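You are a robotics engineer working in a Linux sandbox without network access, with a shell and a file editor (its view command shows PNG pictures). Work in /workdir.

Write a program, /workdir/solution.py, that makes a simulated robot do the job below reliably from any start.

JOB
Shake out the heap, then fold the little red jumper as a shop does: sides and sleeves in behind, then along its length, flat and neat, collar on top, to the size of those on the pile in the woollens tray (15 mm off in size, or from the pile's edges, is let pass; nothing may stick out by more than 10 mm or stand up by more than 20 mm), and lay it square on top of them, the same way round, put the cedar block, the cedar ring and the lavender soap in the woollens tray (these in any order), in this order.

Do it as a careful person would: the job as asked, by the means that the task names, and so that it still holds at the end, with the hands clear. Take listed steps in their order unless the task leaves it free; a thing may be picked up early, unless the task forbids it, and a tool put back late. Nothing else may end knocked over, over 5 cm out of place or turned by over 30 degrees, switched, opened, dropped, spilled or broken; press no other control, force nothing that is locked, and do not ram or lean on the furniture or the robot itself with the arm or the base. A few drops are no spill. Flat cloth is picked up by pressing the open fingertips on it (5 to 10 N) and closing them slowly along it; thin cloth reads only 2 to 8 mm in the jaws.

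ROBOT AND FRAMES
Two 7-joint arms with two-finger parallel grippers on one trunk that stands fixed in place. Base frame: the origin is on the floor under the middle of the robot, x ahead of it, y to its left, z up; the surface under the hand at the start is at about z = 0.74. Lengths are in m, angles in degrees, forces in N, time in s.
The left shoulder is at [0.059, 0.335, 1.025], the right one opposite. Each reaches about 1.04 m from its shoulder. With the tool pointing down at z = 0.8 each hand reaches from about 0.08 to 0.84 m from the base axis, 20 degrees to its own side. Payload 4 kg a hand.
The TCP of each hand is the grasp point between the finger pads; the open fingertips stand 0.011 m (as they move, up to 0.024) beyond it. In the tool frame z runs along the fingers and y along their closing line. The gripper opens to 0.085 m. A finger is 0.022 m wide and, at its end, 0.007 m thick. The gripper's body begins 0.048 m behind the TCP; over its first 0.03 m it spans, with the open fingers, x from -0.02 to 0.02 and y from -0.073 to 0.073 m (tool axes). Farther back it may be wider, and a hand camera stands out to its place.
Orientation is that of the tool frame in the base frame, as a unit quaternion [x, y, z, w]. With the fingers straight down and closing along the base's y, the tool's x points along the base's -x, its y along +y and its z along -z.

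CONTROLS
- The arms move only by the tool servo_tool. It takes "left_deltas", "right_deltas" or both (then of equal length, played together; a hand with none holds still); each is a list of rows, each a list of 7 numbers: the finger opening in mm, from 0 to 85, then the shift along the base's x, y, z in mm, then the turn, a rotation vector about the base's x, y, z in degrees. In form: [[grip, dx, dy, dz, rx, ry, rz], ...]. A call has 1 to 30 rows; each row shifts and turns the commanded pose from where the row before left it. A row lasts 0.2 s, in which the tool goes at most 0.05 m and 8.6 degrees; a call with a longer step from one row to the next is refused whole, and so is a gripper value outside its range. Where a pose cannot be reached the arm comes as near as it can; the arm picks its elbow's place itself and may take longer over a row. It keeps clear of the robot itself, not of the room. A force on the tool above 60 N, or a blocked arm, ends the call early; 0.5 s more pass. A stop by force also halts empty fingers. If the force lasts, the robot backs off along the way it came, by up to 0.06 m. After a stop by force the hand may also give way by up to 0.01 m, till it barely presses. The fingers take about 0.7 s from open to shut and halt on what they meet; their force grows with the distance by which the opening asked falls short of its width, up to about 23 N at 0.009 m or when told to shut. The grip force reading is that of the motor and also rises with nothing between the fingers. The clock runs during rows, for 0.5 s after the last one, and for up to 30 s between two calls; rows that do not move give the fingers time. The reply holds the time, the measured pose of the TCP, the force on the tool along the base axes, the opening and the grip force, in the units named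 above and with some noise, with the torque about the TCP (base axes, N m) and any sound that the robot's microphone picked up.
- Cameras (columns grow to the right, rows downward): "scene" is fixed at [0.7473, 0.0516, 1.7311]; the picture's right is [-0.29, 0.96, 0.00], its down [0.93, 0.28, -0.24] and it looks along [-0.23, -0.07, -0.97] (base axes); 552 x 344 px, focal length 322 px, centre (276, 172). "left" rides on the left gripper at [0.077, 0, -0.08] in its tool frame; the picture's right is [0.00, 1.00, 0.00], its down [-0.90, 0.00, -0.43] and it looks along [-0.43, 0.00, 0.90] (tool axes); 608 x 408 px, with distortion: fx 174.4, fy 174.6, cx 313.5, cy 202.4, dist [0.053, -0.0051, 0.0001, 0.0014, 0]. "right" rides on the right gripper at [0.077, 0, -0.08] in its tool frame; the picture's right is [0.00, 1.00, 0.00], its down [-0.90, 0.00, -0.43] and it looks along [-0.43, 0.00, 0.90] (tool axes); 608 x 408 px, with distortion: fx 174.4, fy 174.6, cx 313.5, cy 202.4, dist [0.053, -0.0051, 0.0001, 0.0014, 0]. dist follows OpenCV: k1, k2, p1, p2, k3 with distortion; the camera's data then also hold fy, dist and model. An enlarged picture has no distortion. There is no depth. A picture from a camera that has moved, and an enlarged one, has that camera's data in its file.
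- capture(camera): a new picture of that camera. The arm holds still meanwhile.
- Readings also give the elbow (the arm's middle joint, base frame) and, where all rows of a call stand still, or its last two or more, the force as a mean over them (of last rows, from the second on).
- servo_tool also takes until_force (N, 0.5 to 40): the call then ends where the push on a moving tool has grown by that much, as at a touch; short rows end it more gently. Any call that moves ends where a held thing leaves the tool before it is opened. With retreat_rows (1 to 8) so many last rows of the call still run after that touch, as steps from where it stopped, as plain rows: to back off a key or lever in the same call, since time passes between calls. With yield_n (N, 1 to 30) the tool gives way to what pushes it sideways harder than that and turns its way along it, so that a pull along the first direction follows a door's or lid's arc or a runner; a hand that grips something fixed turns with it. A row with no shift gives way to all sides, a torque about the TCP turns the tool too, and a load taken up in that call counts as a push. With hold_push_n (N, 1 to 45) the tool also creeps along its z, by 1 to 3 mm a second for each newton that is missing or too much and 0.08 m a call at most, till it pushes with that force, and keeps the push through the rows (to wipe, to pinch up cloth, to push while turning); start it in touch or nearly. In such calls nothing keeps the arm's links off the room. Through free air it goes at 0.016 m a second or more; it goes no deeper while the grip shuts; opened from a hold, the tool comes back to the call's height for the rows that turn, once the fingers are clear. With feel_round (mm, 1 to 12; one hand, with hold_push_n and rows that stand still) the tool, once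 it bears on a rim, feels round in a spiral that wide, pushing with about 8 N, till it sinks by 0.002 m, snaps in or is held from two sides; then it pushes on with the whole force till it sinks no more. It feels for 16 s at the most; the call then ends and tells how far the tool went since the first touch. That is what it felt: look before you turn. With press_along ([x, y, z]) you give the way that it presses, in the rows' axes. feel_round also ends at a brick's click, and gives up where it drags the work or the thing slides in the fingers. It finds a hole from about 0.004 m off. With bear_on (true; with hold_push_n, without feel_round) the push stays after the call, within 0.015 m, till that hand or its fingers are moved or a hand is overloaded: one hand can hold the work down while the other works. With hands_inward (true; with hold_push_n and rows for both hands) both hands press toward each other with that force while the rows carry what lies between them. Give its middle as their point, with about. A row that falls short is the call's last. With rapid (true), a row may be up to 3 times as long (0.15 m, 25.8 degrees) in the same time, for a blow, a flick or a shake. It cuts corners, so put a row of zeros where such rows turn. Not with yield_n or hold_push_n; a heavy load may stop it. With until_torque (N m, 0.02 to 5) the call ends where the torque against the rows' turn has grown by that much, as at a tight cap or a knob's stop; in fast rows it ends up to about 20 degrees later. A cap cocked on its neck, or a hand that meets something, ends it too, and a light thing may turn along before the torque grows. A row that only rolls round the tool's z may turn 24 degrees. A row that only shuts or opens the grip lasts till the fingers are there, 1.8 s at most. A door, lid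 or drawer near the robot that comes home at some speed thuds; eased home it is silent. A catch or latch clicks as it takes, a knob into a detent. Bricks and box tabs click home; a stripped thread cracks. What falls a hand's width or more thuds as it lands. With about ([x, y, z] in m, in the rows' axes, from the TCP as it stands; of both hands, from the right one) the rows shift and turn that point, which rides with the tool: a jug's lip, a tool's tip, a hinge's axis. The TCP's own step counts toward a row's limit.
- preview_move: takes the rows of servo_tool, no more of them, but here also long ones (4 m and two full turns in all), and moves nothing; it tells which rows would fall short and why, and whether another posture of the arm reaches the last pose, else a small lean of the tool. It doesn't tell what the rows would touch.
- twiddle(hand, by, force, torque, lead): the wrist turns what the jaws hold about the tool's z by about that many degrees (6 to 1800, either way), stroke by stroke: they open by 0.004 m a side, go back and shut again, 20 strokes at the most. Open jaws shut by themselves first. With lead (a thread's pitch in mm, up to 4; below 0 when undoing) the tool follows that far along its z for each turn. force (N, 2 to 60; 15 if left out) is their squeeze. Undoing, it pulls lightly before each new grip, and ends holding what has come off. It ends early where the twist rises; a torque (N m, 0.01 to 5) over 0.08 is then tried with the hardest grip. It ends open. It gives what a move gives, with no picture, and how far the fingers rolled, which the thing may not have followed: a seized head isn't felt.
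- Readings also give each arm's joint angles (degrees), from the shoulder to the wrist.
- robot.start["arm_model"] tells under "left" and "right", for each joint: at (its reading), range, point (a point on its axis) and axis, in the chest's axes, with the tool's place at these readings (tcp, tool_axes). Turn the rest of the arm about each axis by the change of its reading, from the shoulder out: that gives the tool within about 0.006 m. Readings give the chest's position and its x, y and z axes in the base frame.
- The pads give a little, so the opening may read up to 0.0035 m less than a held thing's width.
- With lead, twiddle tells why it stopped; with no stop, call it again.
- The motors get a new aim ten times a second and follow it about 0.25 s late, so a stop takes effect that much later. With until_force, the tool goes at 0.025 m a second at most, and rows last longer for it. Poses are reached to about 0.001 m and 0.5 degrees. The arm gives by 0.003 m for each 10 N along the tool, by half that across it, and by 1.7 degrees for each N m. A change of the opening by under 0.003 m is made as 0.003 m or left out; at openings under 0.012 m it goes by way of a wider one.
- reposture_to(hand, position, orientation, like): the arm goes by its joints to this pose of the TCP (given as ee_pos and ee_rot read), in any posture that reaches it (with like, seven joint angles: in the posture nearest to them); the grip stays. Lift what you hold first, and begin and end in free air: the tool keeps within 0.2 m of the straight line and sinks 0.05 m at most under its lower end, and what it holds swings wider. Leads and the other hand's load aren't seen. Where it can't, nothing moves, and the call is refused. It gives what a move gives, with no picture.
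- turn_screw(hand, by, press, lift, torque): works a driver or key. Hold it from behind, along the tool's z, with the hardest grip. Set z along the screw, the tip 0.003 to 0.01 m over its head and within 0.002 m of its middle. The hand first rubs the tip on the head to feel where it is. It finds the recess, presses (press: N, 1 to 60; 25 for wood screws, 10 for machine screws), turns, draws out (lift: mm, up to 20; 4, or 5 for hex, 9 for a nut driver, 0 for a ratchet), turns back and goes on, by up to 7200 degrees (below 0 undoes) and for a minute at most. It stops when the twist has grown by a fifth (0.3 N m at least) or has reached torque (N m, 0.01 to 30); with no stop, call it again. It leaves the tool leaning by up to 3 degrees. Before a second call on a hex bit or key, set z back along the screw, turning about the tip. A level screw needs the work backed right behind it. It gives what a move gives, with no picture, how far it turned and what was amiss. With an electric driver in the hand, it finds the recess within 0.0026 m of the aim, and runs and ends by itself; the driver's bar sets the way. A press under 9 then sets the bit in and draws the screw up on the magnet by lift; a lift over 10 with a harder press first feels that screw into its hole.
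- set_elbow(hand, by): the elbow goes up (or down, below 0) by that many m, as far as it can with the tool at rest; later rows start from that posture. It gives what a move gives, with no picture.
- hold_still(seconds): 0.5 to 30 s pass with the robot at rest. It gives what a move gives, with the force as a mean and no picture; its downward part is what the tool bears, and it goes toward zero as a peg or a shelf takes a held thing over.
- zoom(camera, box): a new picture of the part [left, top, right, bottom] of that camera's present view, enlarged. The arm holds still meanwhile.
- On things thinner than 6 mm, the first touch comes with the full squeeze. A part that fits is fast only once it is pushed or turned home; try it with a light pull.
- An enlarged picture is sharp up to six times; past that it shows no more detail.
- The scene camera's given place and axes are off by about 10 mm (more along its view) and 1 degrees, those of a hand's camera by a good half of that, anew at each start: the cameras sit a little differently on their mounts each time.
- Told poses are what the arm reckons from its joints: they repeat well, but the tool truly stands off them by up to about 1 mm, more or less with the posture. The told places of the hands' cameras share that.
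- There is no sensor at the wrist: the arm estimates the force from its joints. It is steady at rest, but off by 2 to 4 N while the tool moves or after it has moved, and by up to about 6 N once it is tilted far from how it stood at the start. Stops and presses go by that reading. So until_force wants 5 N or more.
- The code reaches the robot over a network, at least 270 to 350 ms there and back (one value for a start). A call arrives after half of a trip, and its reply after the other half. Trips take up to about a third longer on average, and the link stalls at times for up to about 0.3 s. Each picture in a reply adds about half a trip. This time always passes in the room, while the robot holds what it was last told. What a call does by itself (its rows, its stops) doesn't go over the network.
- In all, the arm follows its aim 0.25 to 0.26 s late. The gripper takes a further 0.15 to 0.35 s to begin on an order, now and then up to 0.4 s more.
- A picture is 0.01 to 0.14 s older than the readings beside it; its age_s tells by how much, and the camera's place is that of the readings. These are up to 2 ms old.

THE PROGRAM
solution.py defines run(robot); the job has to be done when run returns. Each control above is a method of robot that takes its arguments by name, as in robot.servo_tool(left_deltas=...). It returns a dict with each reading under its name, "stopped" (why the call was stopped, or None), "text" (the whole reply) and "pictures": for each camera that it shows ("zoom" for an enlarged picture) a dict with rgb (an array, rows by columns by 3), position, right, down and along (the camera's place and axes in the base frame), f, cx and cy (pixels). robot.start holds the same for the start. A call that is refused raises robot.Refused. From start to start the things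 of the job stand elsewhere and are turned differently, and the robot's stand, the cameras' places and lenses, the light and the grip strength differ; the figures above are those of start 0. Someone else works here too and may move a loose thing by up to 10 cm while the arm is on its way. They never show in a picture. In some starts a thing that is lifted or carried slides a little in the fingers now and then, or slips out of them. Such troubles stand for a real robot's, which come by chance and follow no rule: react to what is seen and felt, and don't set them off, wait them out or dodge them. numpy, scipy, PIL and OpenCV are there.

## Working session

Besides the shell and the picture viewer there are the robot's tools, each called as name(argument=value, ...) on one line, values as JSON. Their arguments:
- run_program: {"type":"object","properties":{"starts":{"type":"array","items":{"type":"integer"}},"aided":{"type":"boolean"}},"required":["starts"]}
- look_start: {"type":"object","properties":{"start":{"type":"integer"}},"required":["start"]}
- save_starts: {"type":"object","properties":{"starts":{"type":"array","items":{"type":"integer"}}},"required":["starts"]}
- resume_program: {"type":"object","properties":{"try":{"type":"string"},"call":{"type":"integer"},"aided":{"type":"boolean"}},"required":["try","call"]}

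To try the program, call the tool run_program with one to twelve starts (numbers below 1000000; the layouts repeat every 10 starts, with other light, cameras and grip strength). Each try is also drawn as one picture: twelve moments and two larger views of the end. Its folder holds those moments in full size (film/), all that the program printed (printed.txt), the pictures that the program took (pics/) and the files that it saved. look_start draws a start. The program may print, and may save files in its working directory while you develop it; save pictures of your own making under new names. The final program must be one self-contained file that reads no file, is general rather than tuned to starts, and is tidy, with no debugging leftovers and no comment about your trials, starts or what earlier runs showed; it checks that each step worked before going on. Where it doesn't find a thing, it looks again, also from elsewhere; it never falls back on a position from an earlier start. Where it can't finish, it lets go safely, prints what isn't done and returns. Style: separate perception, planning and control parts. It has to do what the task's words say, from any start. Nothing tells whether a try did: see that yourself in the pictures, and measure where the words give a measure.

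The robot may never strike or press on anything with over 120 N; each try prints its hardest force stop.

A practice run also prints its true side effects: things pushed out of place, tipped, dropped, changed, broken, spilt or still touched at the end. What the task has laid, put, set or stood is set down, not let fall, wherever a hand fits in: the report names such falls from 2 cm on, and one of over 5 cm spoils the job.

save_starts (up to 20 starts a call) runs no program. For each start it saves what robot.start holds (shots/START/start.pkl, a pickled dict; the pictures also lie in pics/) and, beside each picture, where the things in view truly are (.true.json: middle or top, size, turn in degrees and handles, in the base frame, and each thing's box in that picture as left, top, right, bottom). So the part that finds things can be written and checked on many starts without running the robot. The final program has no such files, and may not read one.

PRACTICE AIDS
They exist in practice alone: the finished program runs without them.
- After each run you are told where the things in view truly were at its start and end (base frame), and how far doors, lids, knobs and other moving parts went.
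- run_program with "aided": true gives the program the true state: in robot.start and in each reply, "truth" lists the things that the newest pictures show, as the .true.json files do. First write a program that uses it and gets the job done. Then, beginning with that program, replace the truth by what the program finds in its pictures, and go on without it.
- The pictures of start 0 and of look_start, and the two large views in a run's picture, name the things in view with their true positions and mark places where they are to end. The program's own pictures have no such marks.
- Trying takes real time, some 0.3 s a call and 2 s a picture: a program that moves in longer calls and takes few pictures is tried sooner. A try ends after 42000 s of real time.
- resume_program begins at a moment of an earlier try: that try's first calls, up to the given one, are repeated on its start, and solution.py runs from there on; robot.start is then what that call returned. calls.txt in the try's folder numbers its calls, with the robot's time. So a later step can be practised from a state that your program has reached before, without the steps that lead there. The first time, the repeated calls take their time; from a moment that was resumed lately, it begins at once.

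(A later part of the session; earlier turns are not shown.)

```bash
cd /workdir/dev; cat src/60_job.py
```

```text
# --------------------------------------------------------------------- job

class Job:
    """The steps of the job, each checked by a look or by the fingers."""

    WORK = np.array([0.48, -0.40])      # the middle of the free side of the table
    PATIENCE = 24000                    # seconds of real time after which the fold isn't begun anew

    def __init__(self, robot):
        self.arms = Arms(robot)
        self.last_start = time.monotonic() + self.PATIENCE
        self.tray = self.pile = None
        self.side_fold, self.length_fold = SideFold(), LengthFold()

    # --- looking

    def calibrate_cameras(self):
        """Brings the arms into their working posture and finds how their cameras sit."""
        arms = self.arms
        views = [(hand, View(arms.reply["pictures"][hand])) for hand in HANDS]
        for hand in ("right", "left"):
            arms.reposture(hand, Aim(np.array([0.44, 0.33 * SIDE[hand], 1.08]), tool(0)))
        for hand, side in SIDE.items():
            for pos, rot in (([0.58, 0.08 * side, 1.12], tool(0, 10)), ([0.62, 0.10 * side, 1.0], tool(-90 * side, 15)),
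                             ([0.62, 0.05 * side, 0.93], tool(0, 15)), ([0.60, 0.0, 0.98], tool(90 * side, 15, 0))):
                arms.move(Step({hand: Aim(np.array(pos), rot)}, BRISK))
                views.append((hand, arms.look(hand)))
            arms.travel(hand, Aim(np.array([0.42, 0.38 * side, 1.1]), tool(0)))
        arms.mount.update(calibrate([(hand, thing) for hand, view in views for thing in find_things(view)]))

    def clear(self, hand):
        """Takes a hand out of the other one's way."""
        if hand == "left" and norm(self.arms.aim[hand].pos - REST.pos) > 0.01:
            self.arms.move(Step({hand: REST}, FAST))
        self.arms.reposture(hand, REST if hand == "left" else lookout(self.WORK))

    def tray_views(self):
        """Views of the tray from one place after another, for each that shows it."""
        self.clear("right")
        middle = self.tray.frame.origin if self.tray else np.array([0.43, 0.04])
        for shift in ((-0.06, -0.02), (-0.06, -0.07), (-0.03, 0.03), (-0.1, -0.04)):
            self.arms.travel("left", Aim(above(middle + shift, 0.38), tool(0), 85))
            view = self.arms.look("left")
            tray = find_tray(view)
            if tray:
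                yield view, tray

    def see_pile(self):
        for view, tray in self.tray_views():
            pile = find_pile(view, tray)
            if pile:
                self.tray, self.pile = tray, pile
                return
        raise Setback("the pile in the tray isn't to be seen")

    def see_tray(self):
        """Finds the tray anew, and with it the pile, which may be covered."""
        for _, tray in self.tray_views():
            self.tray, self.pile = tray, self.pile.carried(self.tray.frame, tray.frame)
            return
        raise Setback("the tray isn't to be seen")

    def see_cloth(self, around=WORK, height=0.004, closer=True):
        """The jumper from above."""
        arms = self.arms
        self.clear("left")
        for xy in (around, self.WORK - [0, 0.3], self.WORK + [0, 0.3]):
            arms.reposture("right", lookout(xy))
            cloth = Cloth(arms.look("right"), height)
            if cloth.area > 0.008:
                margin = [above(xy + shift, 0) for xy in cloth.outline()[::5] for shift in (-0.025, 0.025)]
                return Cloth(arms.look_closer("right", cloth.view, margin), height) if closer else cloth
        raise Setback("the jumper isn't to be seen")

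    def see_strand(self):
        return Strand(self.see_cloth([LANE, -0.5]))

    def see_hem(self, laid):
        """The hem of the jumper, which was laid in that frame."""
        ends = laid.world([[0, 0], COLLAR_TOP])
        cloth = self.see_cloth([ends[:, 0].min() + 0.15, ends[:, 1].mean()])
        hem = find_hem(cloth, laid.angle) or hem_by_sides(cloth, laid)
        if not hem:
            raise Setback("the hem doesn't show")
        return hem

    def see_body(self, laid):
        return Body(self.see_hem(laid))

    def see_strip(self, laid):
        return Strip(self.see_cloth(laid.world([0, 0.18]), 0.01), laid.angle)

    def see_packet(self):
        arms, views = self.arms, []
        self.see_tray()
        for u in (0.0, 0.09):
            arms.travel("left", Aim(above(self.pile.frame.world([u, -0.07]), 0.34), tool(self.pile.frame.angle), 85))
            corners = [above(xy, Packet.HEIGHT) for xy in self.pile.corners(0.045)]
            views.append(arms.look_closer("left", arms.look("left"), corners))
        packet = Cloth(views[0], Packet.HEIGHT)
        if packet.area < 0.01 or not packet.covers(self.pile.frame.origin[None])[0]:
            raise Setback("the jumper isn't on the pile")
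        return Packet(views, self.pile)

    def see_things(self, hand, around, height=0.34):
        self.clear(OTHER[hand])
        out = outward(hand, around)
        self.arms.travel(hand, single(hand, around - 0.04 * heading(out), height, tool(out, 15), 85)[hand])
        return [thing for thing in find_things(self.arms.look(hand)) if not self.tray.contains(thing.xy)]

    def see_stowed(self):
        """The small things that lie in the tray."""
        self.see_tray()
        frame = self.tray.frame
        self.arms.travel("left", Aim(above(frame.world([0.11, -0.07]), 0.25), tool(frame.angle), 85))
        return things_in_tray(self.arms.look("left"), self.tray)

    # --- taking hold of cloth and letting go

    def take(self, look, plan):
        """Looks at the jumper and pinches it as planned from that look, which it returns.
        It looks again if the jumper lies otherwise by the time the hands are over it."""
        arms = self.arms
        for _ in range(3):
            seen = look()
            pinches = plan(seen)
            if any(self.tray.contains(pinch.xy, 0.015) for pinch in pinches.values()):
                raise Setback("the jumper lies on the tray")
            arms.go(pinch_steps(pinches)[0])
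            if not any(seen.cloth.differs(Cloth(arms.look(hand), seen.cloth.plan.height), pinch.xy)
                       for hand, pinch in pinches.items()):
                break
        for _ in range(3):
            empty = arms.pinch(pinches)
            if not empty:
                return seen
            pinches = {hand: pinches[hand].bolder() for hand in empty}
            arms.go(*let_go({hand: arms.aim[hand] for hand in empty}, 40), pinch_steps(pinches)[0])
        raise Setback("the fingers don't get hold of the cloth")

    def release(self):
        """Lays down whatever cloth the hands still hold, opens them and lifts them off."""
        arms = self.arms
        busy = [hand for hand in HANDS if arms.aim[hand].grip < 85 or arms.tips(hand)[2] < TABLE + 0.12]
        holding = [hand for hand in busy if arms.holds(hand)]
        if holding:
            arms.move(*retreat_path({hand: arms.aim[hand] for hand in busy}, holding))
        if busy:
            arms.move(*let_go({hand: arms.aim[hand] for hand in busy}, 65))

    # --- shaking out

    def grab_heap(self):
        """The right hand takes a handful of the jumper, however it lies."""
        arms = self.arms
        for height in (0.022, 0.008, -0.002):
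            xy, floor = self.see_cloth(closer=False).thickest(), 0.0
            if self.tray.contains(xy, 0.03):
                floor = PILE_TOP
                height = max(height, 0.006)
                xy = self.see_cloth(xy, Packet.HEIGHT, closer=False).thickest()
            rot = pinch_tool("right", xy, -60)
            arms.go(Step(single("right", xy, floor + 0.16, rot, 85), FAST), Step(single("right", xy, floor + 0.085, rot)))
            arms.move(Step(single("right", xy, floor + height, rot), 0.03))
            arms.move(*shut({"right": arms.aim["right"]}))
            if arms.holds("right"):
                if floor:
                    arms.go(Step(single("right", xy, 0.45, rot), 0.05))
                return
            arms.go(*let_go({"right": arms.aim["right"]}, 85))
        raise Setback("the fingers don't get hold of the heap")

    def grab_body(self):
        """The right hand takes the part of the body that sticks out, so that what is wound round the sleeves drops."""
        self.take(self.see_strand, lambda strand: {"right": end_pinch("right", strand.near, 0)})

    def draw_out(self):
        """Hangs the jumper from where it is held, and then from its far end, till it lies from cuff to cuff."""
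        height, shakes = 0.55, 2
        for turn in range(7):
            if turn:
                self.take(self.see_strand, lambda strand: {"right": end_pinch("right", strand.right, -90)})
                height, shakes = 0.76, 1
            if self.arms.move(*draw_path(self.arms.aim["right"], height, shakes)):
                self.release()
            if self.see_strand().cuff_to_cuff:
                return
        raise Setback("the cuffs weren't found")

    def shake_out(self):
        """Shakes the jumper out and spreads it by its cuffs till its hem shows; returns the hem's frame."""
        arms = self.arms
        for grab in (self.grab_heap, self.grab_body, self.grab_body):
            grab()
            self.draw_out()
            self.take(self.see_strand, cuff_pinches)
            arms.go(*cuff_path(arms.hold(), dict(arms.aim)))
            hem = find_hem(self.see_strand().cloth, 0)
            if hem:
                return hem.frame
        raise Setback("the hem doesn't show")

    def lay_face_up(self, laid):
        """Lays the jumper flat on its back by its hem; returns its frame. Drawing it out the other way turns it over."""
        goal, other = HEM_NEAR, HEM_FAR
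        for turn in range(4):
            hem = self.take(partial(self.see_hem, laid), hem_pinches)
            self.arms.go(*hem_path(self.arms.hold(), hem.frame, goal))
            body, laid = self.see_body(goal), goal
            if body.front_up and body.lies_flat():
                return laid
            if not body.front_up and (body.lies_flat() or turn == 0):
                goal, other = other, goal
        raise Setback("the jumper doesn't come to lie flat")

    def bare_shoulder(self, laid):
        """Slides the left sleeve away from where the shoulder is to be pinched."""
        for _ in range(3):
            if self.see_body(laid).shoulder_bare():
                return
            body = self.take(partial(self.see_body, laid), sleeve_pinch)
            self.arms.go(*sleeve_path(body, self.tray))
        raise Setback("a sleeve stays on the shoulder")

    # --- folding

    def fold_sides(self, laid):
        """Folds the sides and sleeves in behind; returns the strip's frame."""
        body = self.take(partial(self.see_body, laid), self.side_fold.pinches)
        steps, goal = self.side_fold.path(self.arms.hold(), body)
        self.arms.go(*steps)
        return goal

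    def fold_onto_pile(self, laid):
        self.see_pile()
        with self.arms.stepwise():
            strip = self.take(partial(self.see_strip, laid), self.length_fold.pinches)
            self.arms.go(*self.length_fold.path(self.arms.hold(), strip, self.pile.frame))

    def pat(self, places):
        self.clear("right")
        for xy in places:
            self.arms.move(*pat_path(xy, self.pile.frame))
        self.arms.move(Step(raised({"left": self.arms.aim["left"]}, 0.1, 85), BRISK))

    def flatten(self):
        """Pats the packet flat, along its fold and wherever else it stands up; returns its faults."""
        self.pat(self.pile.frame.world(PAT_PLACES))
        packet = self.see_packet()
        for limit in (0.0165, 0.0185):
            height, place = packet.bulge()
            if height > limit:
                self.pat([place + 0.02 * heading(self.pile.frame.angle), place])
                packet = self.see_packet()
        return packet.faults()

    def fold_once(self):
        """From the shaking to the packet on the pile; returns the faults of the result."""
        laid = self.lay_face_up(self.shake_out())
        self.bare_shoulder(laid)
        laid = self.fold_sides(laid)
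        faults = self.see_strip(laid).faults(self.pile.size[0])
        if faults and time.monotonic() < self.last_start:
            return faults
        self.fold_onto_pile(laid)
        return self.flatten()

    def fold_jumper(self):
        """Folds the jumper onto the pile, all over again if that comes out badly."""
        for _ in range(5):
            try:
                faults = self.fold_once()
            except Setback as setback:
                faults = [str(setback)]
                self.release()
            if not faults:
                return
            print(f"The fold didn't come out well: {'; '.join(faults)}.")
            if time.monotonic() > self.last_start:
                return

    # --- the small things

    def pick(self, hand, thing):
        """Picks a small thing up after a close look; returns the grasp, or None if that didn't work."""
        arms = self.arms
        for _ in range(3):
            things = self.see_things(hand, thing.xy, 0.19)
            found = [t for t in things if t.name == thing.name]
            if not found:
                return None
            near, thing = norm(found[0].xy - thing.xy) < 0.04, found[0]
            if near:
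                break
        grasp = plan_grasp(hand, thing, [t for t in things if t.name != thing.name])
        if not grasp:
            return None
        arms.go(Step(grasp.at(0.08, grasp.width + 20), BRISK), Step(grasp.at(0.03)))
        if not arms.move(Step(grasp.at(0), 0.01), until_force=9):
            arms.move(pause([hand], 1, grasp.width - 12))
            if self.grips(grasp) and not arms.move(Step(grasp.at(CARRY_HEIGHT), 0.015)) and self.grips(grasp):
                return grasp
        self.set_down(grasp, 0.0)
        return None

    def grips(self, grasp):
        return self.arms.width(grasp.hand) > self.arms.aim[grasp.hand].grip + 3

    def set_down(self, place, floor):
        """Lowers the hand till what it holds stands on the floor, opens it and lifts it off."""
        arms = self.arms
        if self.grips(place):
            arms.move(Step(place.at(floor - 0.001), 0.006), until_force=6)
        back = replace(place, xy=place.xy - 0.015 * heading(place.camera))
        arms.move(pause([place.hand], 1, place.width + 14), Step(place.at(0.03), SLOW), Step(back.at(0.06), 0.03))
        arms.move(Step(raised({place.hand: arms.aim[place.hand]}, 0.1)))

    def bring(self, place, floor, *by_way_of):
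        """Carries the held thing low to its place and sets it down there, or where the move ends."""
        arms = self.arms
        way = [replace(place, xy=xy) for xy in (*by_way_of, place.xy - 0.015 * heading(place.camera))]
        if arms.move(*[Step(p.at(CARRY_HEIGHT), 0.04) for p in way], Step(place.at(0.028), SLOW)):
            here = arms.aim[place.hand]
            place = replace(place, xy=arms.tips(place.hand)[:2], camera=camera_side(here.rot))
            floor = TRAY_FLOOR if self.tray.contains(place.xy) else 0.0
        self.set_down(place, floor)

    def park(self, thing, things):
        """The right hand moves a thing to where it is out of the way and the left one can reach it."""
        grasp = self.pick("right", thing)
        if grasp:
            self.bring(plan_parking(grasp, thing, [t for t in things if t is not thing], self.tray), 0.0)

    def make_room(self):
        """Moves the small things out of the jumper's way."""
        for _ in range(5):
            things = self.see_things("right", np.array([0.66, -0.08]))
            in_the_way = [thing for thing in things if thing.xy[1] < -0.11]
            if not in_the_way:
                return
            self.park(in_the_way[0], things)

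    def stow(self, thing, things, taken):
        """Takes a thing to the tray, or within the left hand's reach; `taken` holds the places in use by name."""
        taken.pop(thing.name, None)
        if not plan_grasp("left", thing, []):
            return self.park(thing, things)
        grasp = self.pick("left", thing)
        if grasp:
            berth, entry = plan_berth(grasp, self.tray, self.pile, taken.values())
            self.bring(berth, TRAY_FLOOR, entry)
            taken[thing.name] = berth.xy

    def stow_things(self):
        """Puts the small things in the tray; returns what is still wrong."""
        places, taken = np.array([[0.66, 0.0], [0.6, -0.15], [0.68, 0.15]]), {}
        for attempt in range(13):
            stowed = {thing.name: thing.xy for thing in self.see_stowed()}
            taken.update(stowed)
            missing = set(THING_SIZE) - set(stowed)
            if not missing or attempt == 12:
                return [f"the {name} isn't seen in the tray" for name in sorted(missing)]
            try:
                things = self.see_things("left", places[attempt % len(places)])
                if things:
                    self.stow(things[attempt % len(things)], things, taken)
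            except Setback:
                self.release()

    # --- all of it

    def do(self):
        """The whole job; returns what isn't done."""
        jumper, things = ["the jumper isn't folded onto the pile"], ["the small things aren't in the tray"]
        try:
            self.calibrate_cameras()
            self.see_pile()
            self.make_room()
            self.fold_jumper()
            packet = self.see_packet()
            jumper = packet.faults()
            things = self.stow_things()
            if np.abs(self.see_packet().edges[0] - packet.edges[0]).max() > 0.008:
                jumper.append("the packet has been moved")
        except Setback as setback:
            print(f"Stopped: {setback}.")
            self.release()
        for hand in HANDS:
            self.clear(hand)
        return jumper + things


def run(robot):
    undone = Job(robot).do()
    print(f"Not done: {'; '.join(undone)}." if undone else "The job is done.")
```

```bash
cd /workdir/dev; cat src/30_tool.py src/35_paths.py
```

```text
# ---------------------------------------------------------------- planning

UPPER_ARM, FOREARM = 0.421, 0.314
WRIST = 0.3095               # from the wrist's centre to the TCP
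ARM_SPAN = (0.295, 0.705)    # the wrist stays between these distances from its shoulder
WRIST_BEND = 94              # and is bent no more than this
FAST, BRISK, EASY, SLOW = 0.12, 0.075, 0.045, 0.02   # metres a row


@dataclass
class Aim:
    """Where a hand is to be; what is None stays as it is."""
    pos: np.ndarray = None
    rot: Rotation = None
    grip: float = None


@dataclass
class Step:
    """A straight stretch of the path of one hand or both."""
    aims: dict
    speed: float = EASY
    rows: int = 1


def leant(rot, lean, toward):
    """The orientation with its fingers swung toward an azimuth."""
    x, y = heading(toward)
    return Rotation.from_rotvec(np.radians(lean) * np.array([y, -x, 0])) * rot


def tool(camera, lean=0.0, toward=None):
    """Fingers down with the camera on the side of an azimuth, then leant toward that or another azimuth."""
    upright = Rotation.from_euler("z", camera, degrees=True) * Rotation.from_euler("x", 180, degrees=True)
    return leant(upright, lean, camera if toward is None else toward)


def camera_side(rot):
    return azimuth(rot.apply([0, 1, 0])) + 90


def outward(hand, xy):
    return azimuth(xy[:2] - SHOULDER[hand][:2])


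def yaw(hand, aim):
    """The camera's azimuth, counted so that the last joint doesn't pass half a turn."""
    out = outward(hand, aim.pos)
    return out + wrap(camera_side(aim.rot) - out)


def reaches(hand, xy, rot):
    return ARM_SPAN[0] < norm(tips_at(xy, 0.03, rot) - WRIST * rot.apply(UP) - SHOULDER[hand]) < ARM_SPAN[1]


def within_reach(hand, pos, rot):
    """The orientation, leant from or toward the shoulder just as far as the arm's span and its wrist need."""
    out, fingers = pos - SHOULDER[hand], rot.apply(UP)
    leans = np.radians(np.arange(-100, 30, 0.25))
    angles = np.maximum(np.arccos(np.clip(fingers @ unit(out), -1, 1)) + leans, 0)
    ahead = norm(out) * np.cos(angles) - WRIST
    span = np.hypot(ahead, norm(out) * np.sin(angles))
    slant = np.arccos(np.clip((FOREARM ** 2 + span ** 2 - UPPER_ARM ** 2) / (2 * FOREARM * span), -1, 1))
    easy = (ARM_SPAN[0] < span) & (span < ARM_SPAN[1]) & (np.arccos(ahead / span) - slant < np.radians(WRIST_BEND))
    lean = min(leans[easy], key=abs, default=leans[np.argmin(span)])
    return Rotation.from_rotvec(unit(np.cross(out, fingers)) * lean) * rot


def tip_reach(opening):
    """How far the fingertips stand beyond the TCP."""
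    return float(np.interp(opening, [0, 20, 40, 60, 85], [0.0237, 0.0237, 0.0221, 0.0186, 0.0105]))


def tips_at(xy, height, rot, opening=0):
    """The TCP's place that brings the fingertips over xy with their lowest corner at that height."""
    corner = np.abs(rot.as_matrix()[2, :2]) @ [0.011, 0.007 + opening / 2000]
    return above(xy, height + corner) - tip_reach(opening) * rot.apply(UP)


def single(hand, xy, height, rot, grip=None):
    """One hand with its fingertips at a place."""
    for _ in range(4):
        rot = within_reach(hand, tips_at(xy, height, rot, grip or 0), rot)
    return {hand: Aim(tips_at(xy, height, rot, grip or 0), rot, grip)}


@dataclass
class Hold:
    """Cloth between both hands: where they took it, the azimuth of their line, which runs from the right hand
    to the left one, how far apart they are and the side of each one's camera, counted from that line."""
    middle: np.ndarray
    line: float
    span: float
    cameras: dict

    def between(self, points, lean=12.0, pitch=0.0, grip=None):
        """The fingertips at points (x, y, height); they lean together and, by `pitch`, to the line's right."""
        line, aims = azimuth(points["left"] - points["right"]), {}
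        for hand, point in points.items():
            rot = leant(tool(line + self.cameras[hand], lean, line + 90 + 90 * SIDE[hand]), pitch, line - 90)
            aims.update(single(hand, point[:2], point[2], rot, grip))
        return aims

    def at(self, middle, height, line=90.0, **how):
        half = self.span / 2 * heading(line)
        return self.between({hand: np.r_[middle + SIDE[hand] * half, height] for hand in HANDS}, **how)


def pause(hands, rows, grip=None):
    return Step({hand: Aim(grip=grip) for hand in hands}, rows=rows)


def raised(aims, by, grip=None):
    return {hand: Aim(aim.pos + by * UP, aim.rot, grip) for hand, aim in aims.items()}


def stirred(aims, turn=0.4):
    """The hands turned by a hair: in a row that only shuts, the arms would wait for the fingers."""
    return {hand: replace(aim, rot=Rotation.from_euler("z", turn, degrees=True) * aim.rot) for hand, aim in aims.items()}


def shut(aims):
    return [Step(stirred(raised(aims, 0, 0))), pause(aims, 4)]


def let_go(aims, opening=28):
    """Opens the hands where they stand, and wider while they are still low, so that no cloth comes up with them."""
    wider = [Step(raised(aims, 0.012, 70), rows=3)] if opening < 50 else []
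    return [pause(aims, 1, opening), *wider, pause(aims, 2), Step(raised(aims, 0.05, 85), 0.02), Step(raised(aims, 0.13))]


REST = Aim(np.array([0.40, 0.30, 1.05]), tool(-30, 10))


def lookout(xy):
    """A hand's pose for a picture of the table round a point."""
    return Aim(np.array([max(xy[0] - 0.05, 0.42), xy[1], 1.12]), tool(0, 7))


@dataclass
class Pinch:
    """A pinch of cloth: its middle on the table, the tool's orientation and the opening it starts from."""
    xy: np.ndarray
    rot: Rotation
    opening: float
    inward: float             # the azimuth in which a second try moves
    floor: float = -0.003     # the height that the fingertips are sent to

    def bolder(self):
        """The pinch for another try: wider, deeper and farther in."""
        return replace(self, xy=self.xy + 0.007 * heading(self.inward), floor=self.floor - 0.001,
                       opening=min(80, self.opening + 14))


def pinch_tool(hand, xy, camera, lean=0.0):
    """Jaws level and the camera toward an azimuth, swung and leant from there as little as the reach needs."""
    off = wrap(outward(hand, xy) - camera, 180)
    choices = [(np.clip(off, -swing, swing), tilt) for swing in range(0, 61, 5) for tilt in range(-22, 44, 2)]
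    for swing, tilt in sorted(choices, key=lambda choice: 2 * abs(choice[0]) + abs(choice[1] - lean)):
        if reaches(hand, xy, tool(camera + swing, tilt)):
            return tool(camera + swing, tilt)
    raise Setback(f"the {hand} hand can't reach the cloth")


def pinch_steps(pinches):
    """The step to a place over the cloth, those that go down onto it with open fingers
    and those that shut them slowly, the fingertips keeping their height."""
    def stage(part, lift=0.0, lagging=0.0):
        return {hand: Aim(tips_at(p.xy, p.floor + lift, p.rot, (part + lagging) * p.opening), p.rot, part * p.opening)
                for hand, p in pinches.items()}

    count = 4 if max(p.opening for p in pinches.values()) > 50 else 3
    closing = [Step(stirred(stage(1 - row / count, lagging=1 / count), 0.4 * (row % 2))) for row in range(1, count + 1)]
    return (Step(stage(1, 0.1), 0.1), [Step(stage(1, 0.04), EASY), Step(stage(1), SLOW)],
            [*closing, Step(stage(0), rows=2)])


# --- shaking out and laying flat

LANE = 0.46          # the jumper is drawn out along this line across the table
FACING = {"left": 180, "right": 0}
HEM_NEAR, HEM_FAR = Frame(np.array([0.315, -0.325]), -8), Frame(np.array([0.68, -0.39]), 180)


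def end_pinch(hand, end, camera, lean=0.0):
    """A pinch across the end of a strand of cloth, the camera as near an azimuth as that allows."""
    out = outward(hand, end.xy)
    camera = out + np.clip(wrap(camera - out) + np.clip(wrap(end.angle - camera, 180), -40, 40), -155, 155)
    return Pinch(end.xy, pinch_tool(hand, end.xy, camera, lean), 70, end.angle + 180)


def shake(at, height, times):
    """Up and down; `at` gives the hands' aims for a height."""
    top = at(height)
    return [Step(top, 0.1), *[pause(top, 1), Step(at(height - 0.1), FAST), pause(top, 1), Step(top, FAST)] * times]


def draw_path(start, height, shakes):
    """The right hand lets the jumper hang, shakes it and lays it down along the lane."""
    def hanging(h):
        return single("right", [LANE, -0.19 - height], h, tool(-90, 45))

    laid = single("right", [LANE, -0.2], 0.025, tool(-70, 15))
    return [Step(raised({"right": start}, 0.1), 0.06), *shake(hanging, height, shakes), pause(laid, 2),
            Step(laid, BRISK), *let_go(laid, 70)]


def cuff_pinches(strand):
    return {"left": end_pinch("left", strand.left, -90, 15), "right": end_pinch("right", strand.right, 90)}


def cuff_path(hold, start):
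    """Both hands spread the sleeves, shake the body down and lay it with the hem trailing toward the robot."""
    hold = replace(hold, span=np.clip(hold.span + 0.02, 0.64, 0.73), cameras=FACING)

    def spread(x, height):
        return hold.at([x, -0.16 - hold.span / 2], height, lean=12 - 25 * height, pitch=20)

    lay = [Step(spread(*place), 0.05) for place in ((0.29, 0.36), (0.49, 0.22), (0.655, 0.03))]
    return [Step(raised(start, 0.08), 0.06), *shake(lambda h: spread(0.40, h), 0.41, 2),
            Step(spread(0.29, 0.41), 0.05), pause(HANDS, 2), *lay, *let_go(lay[-1].aims, 50)]


def hem_pinches(hem):
    """Both hands across the hem, near its corners; a shallow pinch leaves the hem flat when it is let go."""
    line, pinches = 90 + wrap(hem.frame.angle, 180), {}
    for hand in HANDS:
        xy = hem.frame.world([0, 0.003]) + SIDE[hand] * (hem.width / 2 - 0.017) * heading(line)
        pinches[hand] = Pinch(xy, pinch_tool(hand, xy, line + FACING[hand], 10), 32, hem.frame.angle)
    return pinches


def hem_path(hold, frame, goal):
    """Both hands lift the hem, shake the body and draw it out flat in the frame `goal`."""
    hold = replace(hold, span=HEM_WIDTH - 0.030)
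    first, line = (90 + wrap(f.angle, 180) for f in (frame, goal))
    start = goal.world([0, 0.455])
    return [Step(hold.at(frame.world([0, 0.07]), 0.13, first), 0.06),
            *shake(lambda h: hold.at([0.45, -0.39], h, line, pitch=15), 0.53, 1),
            Step(hold.at(start, 0.47, line), 0.05), pause(HANDS, 1), Step(hold.at(start, 0.40, line), 0.04),
            *hem_landing(hold, goal, line)]


def hem_landing(hold, goal, line):
    """The hem is set down and let go. Its edge may cling to the outer fingers,
    so the inner ones pin it to the table while those move off."""
    def over(opening, height, grip):
        aims = hold.at(goal.world([0, 0.016 - opening / 2000]), height, line, grip=opening,
                       pitch=-10 * np.sign(heading(goal.angle)[0]))
        return {hand: replace(aim, grip=grip) for hand, aim in aims.items()}

    opening = [Step(over(width, -0.004, min(width + 11, 55))) for width in (3, 13, 24, 35, 46, 55)]
    return [Step(over(0, 0.012, 0), 0.055), Step(over(0, -0.003, 0), SLOW), *opening,
            Step(over(60, 0.03, 55), SLOW), Step(over(85, 0.13, 85))]


def sleeve_pinch(body):
    """A pinch of the left sleeve where it trails past the shoulder."""
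    hand, xy = "right" if body.left > 0 else "left", body.trailing_sleeve()
    if xy is None:
        raise Setback("a sleeve lies hidden at the shoulder")
    return {hand: Pinch(xy, pinch_tool(hand, xy, wrap(body.collar.angle, 180)), 70, body.collar.angle + 180)}


def sleeve_path(body, tray):
    """The hand that holds the left sleeve slides it out from the shoulder, short of the tray."""
    (hand, pinch), = sleeve_pinch(body).items()
    slide = [Step(single(hand, tray.right_of(body.collar.world([body.left * u, v]), 0.05), height, pinch.rot), 0.035)
             for u, v, height in ((0.2, 0.385, 0.02), (0.26, 0.345, 0.03))]
    return slide + let_go(slide[-1].aims, 50)


def retreat_path(aims, holding):
    """Of these hands, those holding cloth lay it down on the free side of the table; another goes along above."""
    x, y, _ = np.transpose([aims[hand].pos for hand in holding])
    across = np.array([LANE - x.mean(), min(max(0, -0.6 - y.mean()), -0.25 - y.max()), 0])
    high = {hand: Aim(np.r_[aim.pos[:2], max(aim.pos[2], TABLE + 0.35)], aim.rot) for hand, aim in aims.items()}
    over = {hand: Aim(aim.pos + across, aim.rot) for hand, aim in high.items()}
    low = {hand: Aim(above(over[hand].pos, 0.07), over[hand].rot) for hand in holding}
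    return [Step(high), Step(over), Step(low)]


# --- folding the sides in

@dataclass
class SideFold:
    """Both sides and sleeves go in behind in one move: the jumper, front up, is pinched at shoulder and hem
    on the one fold line and lifted, so that this side falls behind it. It is then lowered to and fro:
    the other sleeve is laid first, a little hemward, the other side over that, and the chest on top."""
    shoulder: tuple = (0.092, 0.320)    # where the hands pinch, (u, v)
    hem: tuple = (0.076, 0.020)
    opening: float = 44
    pull: float = 0.007                 # how far each hand draws the fold line taut
    sleeve_turn: float = 0.385          # the hands' heights as the sleeve's fold and the other side's fold touch down
    side_turn: tuple = (0.199, 0.156)
    speed: float = 0.04

    def pinches(self, body):
        side = body.left
        places = sorted([body.collar.world(np.multiply(self.shoulder, [side, 1])),
                         body.hem.world(np.multiply(self.hem, [side, 1]))], key=lambda xy: xy[0])
        camera, middle = azimuth(places[1] - places[0]), np.mean(places, axis=0)
        return {hand: Pinch(xy, pinch_tool(hand, xy, camera), self.opening, azimuth(middle - xy))
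                for hand, xy in zip(HANDS, places)}

    def path(self, hold, body):
        """The steps from the pinch on, and the frame in which they lay the strip."""
        frame, side = body.hem, body.left
        hands = ("right", "left") if side > 0 else ("left", "right")
        angle, middle, hemward = (-22, [0.47, -0.33], 0.03) if side > 0 else (60, [0.46, -0.38], 0.015)
        goal = Frame(middle - 0.18 * heading(angle), angle)
        half, hem_half = self.shoulder[0], self.hem[0]
        first = self.hem[1] - self.pull

        def at(frame, us, heights, shift=0.0):
            length = np.sqrt((hold.span + 2 * self.pull) ** 2 - np.ptp(us) ** 2 - np.ptp(heights) ** 2)
            return hold.between({hand: np.r_[frame.world([side * u, v - shift]), height] for hand, u, v, height
                                 in zip(hands, us, (first + length, first), heights)}, lean=0)

        def between(part):
            turned = frame.angle + part * wrap(goal.angle - frame.angle)
            centre = frame.world([0, 0.17]) + part * (goal.world([0, 0.17]) - frame.world([0, 0.17]))
            return Frame(centre - 0.17 * heading(turned), turned)

        drop = self.side_turn[0] - self.side_turn[1]
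        out = self.sleeve_turn - self.side_turn[0] - half
        start = out - (0.49 - self.sleeve_turn)
        count = 1 + int(abs(wrap(goal.angle - frame.angle)) / 15)
        lift = [Step(at(frame, (0.07, 0.05), (0.12, 0.12)), 0.06), Step(at(frame, (0, 0), (0.32, 0.32)), BRISK),
                *[Step(at(between(part), (start, start), [0.53] * 2, part * hemward), 0.07)
                  for part in np.arange(count + 1) / count],
                pause(HANDS, 3)]
        laid = at(goal, (half, hem_half), (0.02, 0.02))
        lay = [at(goal, (start, start), (0.49, 0.49 - drop / 2), hemward),
               at(goal, (out, out), (self.sleeve_turn, self.sleeve_turn - drop / 2), hemward),
               at(goal, (-half, -hem_half), self.side_turn), laid]
        return [*lift, *[Step(aims, self.speed) for aims in lay], *let_go(laid)], goal


# --- folding along the length, onto the pile

@dataclass
class LengthFold:
    """The strip is pinched at both edges half way along and lifted, so that its halves hang back to back.
    They are drawn onto the pile from its far side, the collar's half on top."""
    top: float = 0.158                  # from the pinches to the top of the collar
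    inset: float = 0.024
    opening: float = 80
    lean: float = 16
    landing: tuple = ((0.24, 0.19), (0.15, 0.14), (0.06, 0.07), (0.0, 0.025))    # (way still to go, height)
    ridge: float = -0.047               # where the hands end, from the pile's middle
    speed: float = 0.04

    def pinches(self, strip):
        frame, v = strip.hem, strip.neck[1] - self.top
        edges = np.minimum(np.median(strip.sides(v + np.linspace(-0.04, 0.04, 9)), axis=1), strip.chest)
        pinches = {}
        for (hand, side), edge in zip(SIDE.items(), edges):
            xy = frame.world([side * (edge - self.inset), v])
            pinches[hand] = Pinch(xy, pinch_tool(hand, xy, frame.angle - 90, 14 * side), self.opening,
                                  frame.angle - 90 * side)
        return pinches

    def path(self, hold, strip, pile):
        """The steps from the pinch on."""
        shift = strip.hem.local(hold.middle)[0] - strip.middle
        turn = hold.line - strip.hem.angle

        def over_pile(way, height):
            return hold.at(pile.world([shift, self.ridge + way]), PILE_TOP + height, pile.angle + turn, lean=self.lean)

        lay = [Step(over_pile(*place), self.speed) for place in self.landing]
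        return [Step(hold.at(hold.middle, 0.23, hold.line, lean=self.lean), self.speed),
                Step(over_pile(self.landing[0][0], 0.23), EASY), pause(HANDS, 3), *lay, *let_go(lay[-1].aims)]


PAT_PLACES = [(u, -0.048) for u in (0.066, 0.024, -0.024, -0.066)]


def pat_path(xy, pile, depth=0.004, opening=32):
    """The left hand's open fingertips press the packet down at a place."""
    def at(height):
        rot = tool(pile.angle - 90)
        return {"left": Aim(tips_at(xy, PILE_TOP + height, rot, opening), rot, opening)}

    return [Step(at(0.065), BRISK), Step(at(depth), 0.025), pause(["left"], 1), Step(at(0.065), EASY)]
```

```bash
cd /workdir/dev; cat src/20_cloth.py
```

```text
# The jumper lying flat, in a frame at the middle of its hem with v toward the collar.
HEM_WIDTH = 0.257
HALF_BODY = np.array([[0.1285, 0], [0.131, 0.035], [0.149, 0.12], [0.152, 0.206], [0.128, 0.316],
                      [0.061, 0.352], [0.047, 0.369], [0, 0.356]])
NECK_BASE, COLLAR_TIP, COLLAR_TOP = HALF_BODY[5:]
WAIST = np.linspace(0.02, 0.13, 12)     # places along v that the sleeves keep clear of
STRIP_SPREAD = 0.0045   # how much wider the chest comes to lie when it is folded over the rest
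FINGERS_BELOW = 0.09    # in focal lengths under the middle of a hand's picture, its own fingers begin


class Cloth:
    """The jumper's outline as seen from above."""

    def __init__(self, view, height, step=0.0015):
        self.view = view
        self.plan = Plan(view, BASE, (-1.15, 0.3), (0.15, 0.95), height, step)
        red, _ = tints(self.plan)
        self.red = opened(closed(self.plan.seen & (red > 0.42) & (self.plan.rgb[..., 0] > 16), 2), 1)
        self.mask = largest(self.red)
        self.points = self.plan.points(self.mask)
        self.area = len(self.points) * step ** 2

    def covers(self, xy):
        return self.plan.sample(self.mask, xy) > 0.5

    def outline(self):
        lines = cv2.findContours(self.mask.astype(np.uint8), cv2.RETR_EXTERNAL, cv2.CHAIN_APPROX_NONE)[0]
        return self.plan.world(max(lines, key=len)[:, 0])

    def edge(self, start, direction, reach):
        """How far from `start` the cloth ends toward an azimuth (`reach` if it doesn't)."""
        steps = np.arange(0, reach, 0.001)
        bare = ~self.covers(start + steps[:, None] * heading(direction))
        return steps[np.argmax(bare)] if bare.any() else reach

    def side(self, frame, side, places):
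        """How far from the frame's v axis the cloth ends on one side, at each of these places along it."""
        return np.array([self.edge(frame.world([0, v]), frame.angle + 90 * side, 0.3) for v in places])

    def ends(self, frame, start, places):
        """Where along v the cloth ends behind and ahead of `start`, at each of these places across."""
        return np.array([[start + way * self.edge(frame.world([u, start]), frame.angle + 90 - 90 * way, 0.35)
                          for u in places] for way in (-1, 1)])

    def thickest(self):
        depth = cv2.distanceTransform(self.mask.astype(np.uint8), cv2.DIST_L2, 3)
        return self.plan.points(depth > 0.8 * depth.max()).mean(0)

    def lengthwise(self, near):
        """The azimuth of the cloth's long axis, pointing the way nearest to `near`."""
        axis = np.linalg.eigh(np.cov(self.points.T))[1][:, 1]
        return near + wrap(azimuth(axis) - near, 180)

    def extent(self, frame):
        """The least and the greatest u and v that the cloth takes up in a frame."""
        return np.percentile(frame.local(self.outline()), [0.3, 99.7], axis=0)

    def differs(self, other, xy):
        """Whether a look from a hand over a place shows the cloth lying otherwise there."""
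        near = np.linalg.norm(self.plan.uv - BASE.local(xy), axis=-1) < 0.05
        pixels = other.view.project([above(point, self.plan.height) for point in self.plan.points(near)])
        near[near] = pixels[:, 1] < other.view.centre[1] + FINGERS_BELOW * other.view.focal[1]
        return opened(near & other.plan.seen & (self.red != other.red), 6).any()

    def corners(self, leg=0.022):
        """The outline's outward corners, each with the direction in which it points."""
        line = self.outline()
        count = int(leg / self.plan.step)
        a, b = np.roll(line, count, 0) - line, np.roll(line, -count, 0) - line
        a, b = (side / (np.linalg.norm(side, axis=1, keepdims=True) + 1e-9) for side in (a, b))
        sharpness = np.sum(a * b, axis=1)
        peaks = (sharpness > -0.62) & (sharpness == ndimage.maximum_filter1d(sharpness, count, mode="wrap"))
        found = [(line[i], -unit(a[i] + b[i])) for i in np.flatnonzero(peaks)]
        return [(xy, out) for xy, out in found if not self.covers((xy + 0.008 * out)[None])[0]]


@dataclass
class End:
    """The end of a strand of cloth: where to pinch it and the azimuth that it points to."""
    xy: np.ndarray
    angle: float


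def strand_end(points, direction):
    """The end that lies farthest in a direction."""
    tip = points[np.argmax(points @ direction)]
    points = points[np.linalg.norm(points - tip, axis=1) < 0.11]
    close = np.linalg.norm(points - tip, axis=1) < 0.065
    for _ in range(3):
        behind = (points[close] @ direction).max() - points @ direction
        end, stem = points[close & (behind < 0.035)], points[(behind > 0.04) & (behind < 0.075)]
        if len(stem):
            direction = unit(direction + unit(end.mean(0) - stem.mean(0)))
    frame = Frame(end.mean(0), azimuth(direction))
    return End(frame.world([0, np.percentile(frame.local(end)[:, 1], 95) - 0.018]), frame.angle)


class Strand:
    """The jumper drawn out across the table, with its ends on the left and on the right and its nearest part."""

    def __init__(self, cloth):
        self.cloth = cloth
        self.left, self.right, self.near = (strand_end(cloth.points, heading(angle)) for angle in (90, -90, 180))
        self.cuff_to_cuff = norm(self.left.xy - self.right.xy) > 0.61


@dataclass
class Hem:
    """The jumper's frame as its hem gives it, and the hem's width."""
    cloth: Cloth
    frame: Frame
    width: float


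def find_hem(cloth, collarward):
    """The hem, with the body lying about that azimuth from it; None if no hem shows."""
    best, hem, corners = 1.25, None, cloth.corners()
    for a, a_out in corners:
        for b, b_out in corners:
            width, frame = norm(a - b), Frame((a + b) / 2, azimuth(a - b) - 90)
            if not 0.2 < width < 0.285 or abs(wrap(frame.angle - collarward)) > 45:
                continue
            across = np.linspace(-0.42, 0.42, 25) * width
            inside = np.mean([cloth.covers(frame.world(np.c_[across, 0 * across + v])) for v in (0.02, 0.04, 0.08)])
            outside = np.mean(cloth.covers(frame.world(np.c_[across, 0 * across - 0.015])))
            square = (a_out @ heading(frame.angle + 135) + b_out @ heading(frame.angle - 135)) / 2
            score = inside - outside + square - 8 * abs(width - HEM_WIDTH)
            if score > best:
                best, hem = score, Hem(cloth, frame, width)
    return hem


def centred(cloth, frame, places):
    """The frame set true by the cloth's two sides at these places along it, and moved to its hem."""
    for _ in range(2):
        left, right = (cloth.side(frame, side, places) for side in (1, -1))
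        shift, slope = least_squares(lambda x: x[0] + x[1] * places - (left - right) / 2, [0, 0],
                                     loss="soft_l1", f_scale=0.002).x
        frame = Frame(frame.world([shift, 0]), frame.angle + np.degrees(np.arctan(slope)))
    return Frame(frame.world([0, np.median(cloth.ends(frame, 0.1, np.linspace(-0.05, 0.05, 7))[0])]), frame.angle)


def hem_by_sides(cloth, laid):
    """The hem of a jumper laid in about that frame, as its sides give it; None if they don't."""
    frame = centred(cloth, laid, WAIST)
    width = sum(cloth.side(frame, side, [0.015])[0] for side in (1, -1))
    return Hem(cloth, frame, width) if 0.2 < width < 0.3 else None


def fit_collar(cloth, frame):
    """The jumper's frame as its collar and shoulders give it, and how badly their outline fits."""
    mask = cloth.mask.astype(np.uint8)
    depth = cv2.distanceTransform(mask, cv2.DIST_L2, 3) - cv2.distanceTransform(1 - mask, cv2.DIST_L2, 3)
    depth = cv2.GaussianBlur(depth, (0, 0), 1) * cloth.plan.step
    half = HALF_BODY[4:] - COLLAR_TOP
    along = np.r_[0, np.cumsum(np.linalg.norm(np.diff(half, axis=0), axis=1))]
    half = np.transpose([np.interp(np.linspace(0.05, along[-1], 16), along, column) for column in half.T])
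    outline = np.vstack([half, half * [-1, 1]])
    top = np.median(cloth.ends(frame, 0.2, [-0.02, 0, 0.02])[1])

    def placed(x):
        return Frame(frame.world([0.01 * x[0], top + 0.01 * x[1]]), frame.angle + 5 * x[2])

    best = min((least_squares(lambda x: cloth.plan.sample(depth, placed(x).world(outline)) / 0.002, [u, 0, 0],
                              loss="soft_l1", bounds=(-7, 7)) for u in np.linspace(-5, 5, 5)), key=lambda fit: fit.cost)
    collar = placed(best.x)
    return Frame(collar.world(-COLLAR_TOP), collar.angle), best.cost / len(outline)


def front_seam(view, frame, height):
    """How clearly the deep curve shows that the collar's seam has on the front alone."""
    plan = Plan(view, frame, (-0.09, 0.09), (0.24, 0.39), height)
    light = np.log(plan.rgb[..., 0] + 4)
    lines = np.clip(cv2.GaussianBlur(light, (0, 0), 4) - cv2.GaussianBlur(light, (0, 0), 1.3), -0.1, 0.1)
    turns = np.radians(np.linspace(-42, 42, 31))
    shift, dip, radius = (values.reshape(-1, 1) for values in np.meshgrid(
        np.arange(-0.016, 0.017, 0.002), np.arange(0.028, 0.066, 0.001), [0.04, 0.05, 0.06, 0.07]))
    seams = np.stack([shift + 0.058 * np.sin(turns), NECK_BASE[1] - dip + radius * (1 - np.cos(turns))], -1)
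    return float(np.percentile(plan.sample(lines, frame.world(seams)), 25, axis=1).max())


def shows_front(cloth, collar):
    return front_seam(cloth.view, collar, cloth.plan.height) > 0.012


def creased(cloth, collar, frame, u_range, v_range):
    """Whether the dark line of a pleat runs over that part of the cloth, the collar left out."""
    plan = Plan(cloth.view, frame, u_range, v_range, cloth.plan.height)
    light = cv2.GaussianBlur(np.log(plan.rgb[..., 0] + 4), (0, 0), 1.0)
    lines = cv2.GaussianBlur(cv2.morphologyEx(light, cv2.MORPH_BLACKHAT, disc(5)), (0, 0), 0.7)
    xy = frame.world(plan.uv)
    plain = ~grown(~cloth.covers(xy), 4) & (np.linalg.norm(collar.local(xy) - COLLAR_TOP, axis=-1) > 0.07)
    return largest(plain & (lines > 0.15)).sum() > 70


class FullLength:
    """The jumper lying at full length; its sides, at these places along it, give the frame of its hem."""

    def __init__(self, cloth, frame, places):
        self.cloth = cloth
        self.hem = centred(cloth, frame, places)
        self.collar, misfit = fit_collar(cloth, self.hem)
        self.shows_collar = misfit < 1.7
        self.front_up = shows_front(cloth, self.collar)
        self.neck = self.hem.local(self.collar.world(COLLAR_TOP))

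    def sides(self, places):
        """How far the cloth reaches to the left and to the right at these places along it."""
        return np.array([self.cloth.side(self.hem, side, places) for side in (1, -1)])


class Body(FullLength):
    """The jumper spread out, before any fold."""

    def __init__(self, hem):
        super().__init__(hem.cloth, hem.frame, WAIST)

    def lies_flat(self):
        places = np.linspace(0.03, 0.13, 6)
        narrow = (2 * np.interp(places, *HALF_BODY[:4, ::-1].T) - self.sides(places).sum(0)).max()
        return (self.shows_collar and narrow < 0.04 and abs(self.neck[0]) < 0.025 and self.neck[1] > 0.335
                and abs(self.collar.angle - self.hem.angle) < 12)

    @property
    def left(self):
        """Which side of the jumper, +1 or -1, is the one on the robot's left."""
        return 1 if abs(wrap(self.hem.angle)) < 90 else -1

    def shoulder_bare(self):
        """Whether no sleeve lies on or under the left shoulder."""
        us = np.linspace(0.075, 0.118, 12)
        beyond = np.c_[self.left * us, np.interp(us, *HALF_BODY[5:3:-1].T) + 0.016]
        return not self.cloth.covers(self.collar.world(beyond)).any()

    def trailing_sleeve(self):
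        """A place on the left sleeve where it trails past the shoulder, or None."""
        us = np.arange(0.055, 0.3, 0.001)
        for v in (0.395, 0.38, 0.365, 0.35):
            places = self.collar.world(np.c_[self.left * us, 0 * us + v])
            run = largest(self.cloth.covers(places)[None])[0]
            if run.sum() > 20:
                return places[run].mean(0)
        return None


def failed(checks):
    return [fault for fault, passed in checks.items() if not passed]


class Strip(FullLength):
    """The jumper with its sides folded in."""

    def __init__(self, cloth, collarward):
        angle = cloth.lengthwise(collarward)
        frame = Frame(cloth.points.mean(0) - 0.18 * heading(angle), angle)
        super().__init__(cloth, frame, np.linspace(0.03, 0.31, 29))
        self.chest = np.median(self.sides(np.linspace(0.2, 0.31, 12)), axis=1)
        self.extent = cloth.extent(self.hem)
        self.middle = (self.chest[0] - self.chest[1] + self.extent[:, 0].sum()) / 4

    def faults(self, width):
        """What would keep it from making a neat packet of that width."""
        low, high = self.extent
        return failed({
            "the collar isn't on top": self.shows_collar and self.front_up,
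            "the collar is off the middle": abs(self.neck[0]) < 0.014,
            "the strip is rucked up": self.neck[1] > 0.337
            and not creased(self.cloth, self.collar, self.hem, (-0.08, 0.08), (0.012, 0.34)),
            "the strip's width is off": abs(self.chest.sum() + STRIP_SPREAD - width) < 0.012,
            "something sticks out of the strip": max(np.array([high[0], -low[0]]) - self.chest) < 0.012
            and high[1] < self.neck[1] + 0.022})


def relief(plan, other):
    """The height of each cell of a plan, from how the knit matches in a second view, and where that is sure."""
    def knit(view, height):
        light = np.log(plan.redrawn(view, height)[0][..., 0] + 4)
        return cv2.GaussianBlur(light, (0, 0), 0.7) - cv2.GaussianBlur(light, (0, 0), 3)

    def mean(layer):
        return cv2.GaussianBlur(layer, (0, 0), 4)

    heights = PILE_TOP + np.arange(0, 0.07, 0.001)
    pairs = ((knit(plan.view, height), knit(other, height)) for height in heights)
    match = np.array([mean(a * b) / np.sqrt(mean(a * a) * mean(b * b) + 1e-12) for a, b in pairs])
    best = heights[match.argmax(0)]
    smooth = ndimage.maximum_filter(best, 3) - ndimage.minimum_filter(best, 3) < 0.0045
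    return best, smooth & (best < heights[-3]) & (match.max(0) > np.maximum(0.55, np.median(match, axis=0) + 0.3))


class Packet:
    """The folded jumper on the pile, from two views; its measures are in the pile's frame."""

    HEIGHT = PILE_TOP + 0.019       # of its outline

    def __init__(self, views, pile):
        cloth, frame = Cloth(views[0], self.HEIGHT), pile.frame
        self.cloth, self.pile, self.extent = cloth, pile, cloth.extent(frame)
        left, right = (np.median(cloth.side(frame, side, np.linspace(-0.06, 0.05, 12))) for side in (1, -1))
        across = np.linspace(-0.06, 0.06, 25)
        fold, far = cloth.ends(frame, 0, across + (left - right) / 2)
        self.edges = np.array([[-right, np.median(fold)], [left, np.percentile(far, 90) + 0.003]])
        self.skew = np.degrees(np.polyfit(across, fold, 1)[0])
        self.collar = Frame(frame.world([(left - right) / 2, self.edges[1, 1] - COLLAR_TIP[1] - 0.005]), frame.angle)
        plan = Plan(views[0], frame, (-0.1, 0.1), (-0.1, 0.1), self.HEIGHT)
        heights, sure = relief(plan, views[1])
        sure = opened(sure & ~grown(~cloth.covers(frame.world(plan.uv)), 8), 3)
        self.heights, self.places = heights[sure], plan.points(sure)

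    def bulge(self):
        """How far the highest part stands up, over the rest or over a jumper like those below, and where it is."""
        if not len(self.heights):
            return 0.0, self.pile.frame.origin
        top = np.argsort(self.heights)[int(0.995 * len(self.heights))]
        return self.heights[top] - min(np.median(self.heights), PILE_TOP + FOLDED_THICKNESS), self.places[top]

    def faults(self):
        size = self.pile.size
        return failed({
            "the collar isn't on top": shows_front(self.cloth, self.collar),
            "the packet is rucked up": not creased(self.cloth, self.collar, self.pile.frame, (-0.08, 0.08), (-0.075, 0.06)),
            "the packet's size is off": np.abs(np.ptp(self.edges, axis=0) - size).max() < 0.0105,
            "the packet isn't square on the pile": np.abs(np.abs(self.edges) - size / 2).max() < 0.011 and abs(self.skew) < 6,
            "something sticks out of the packet": np.abs(self.extent - self.edges).max() < 0.009,
            "something stands up from the packet": self.bulge()[0] < 0.0195})
```

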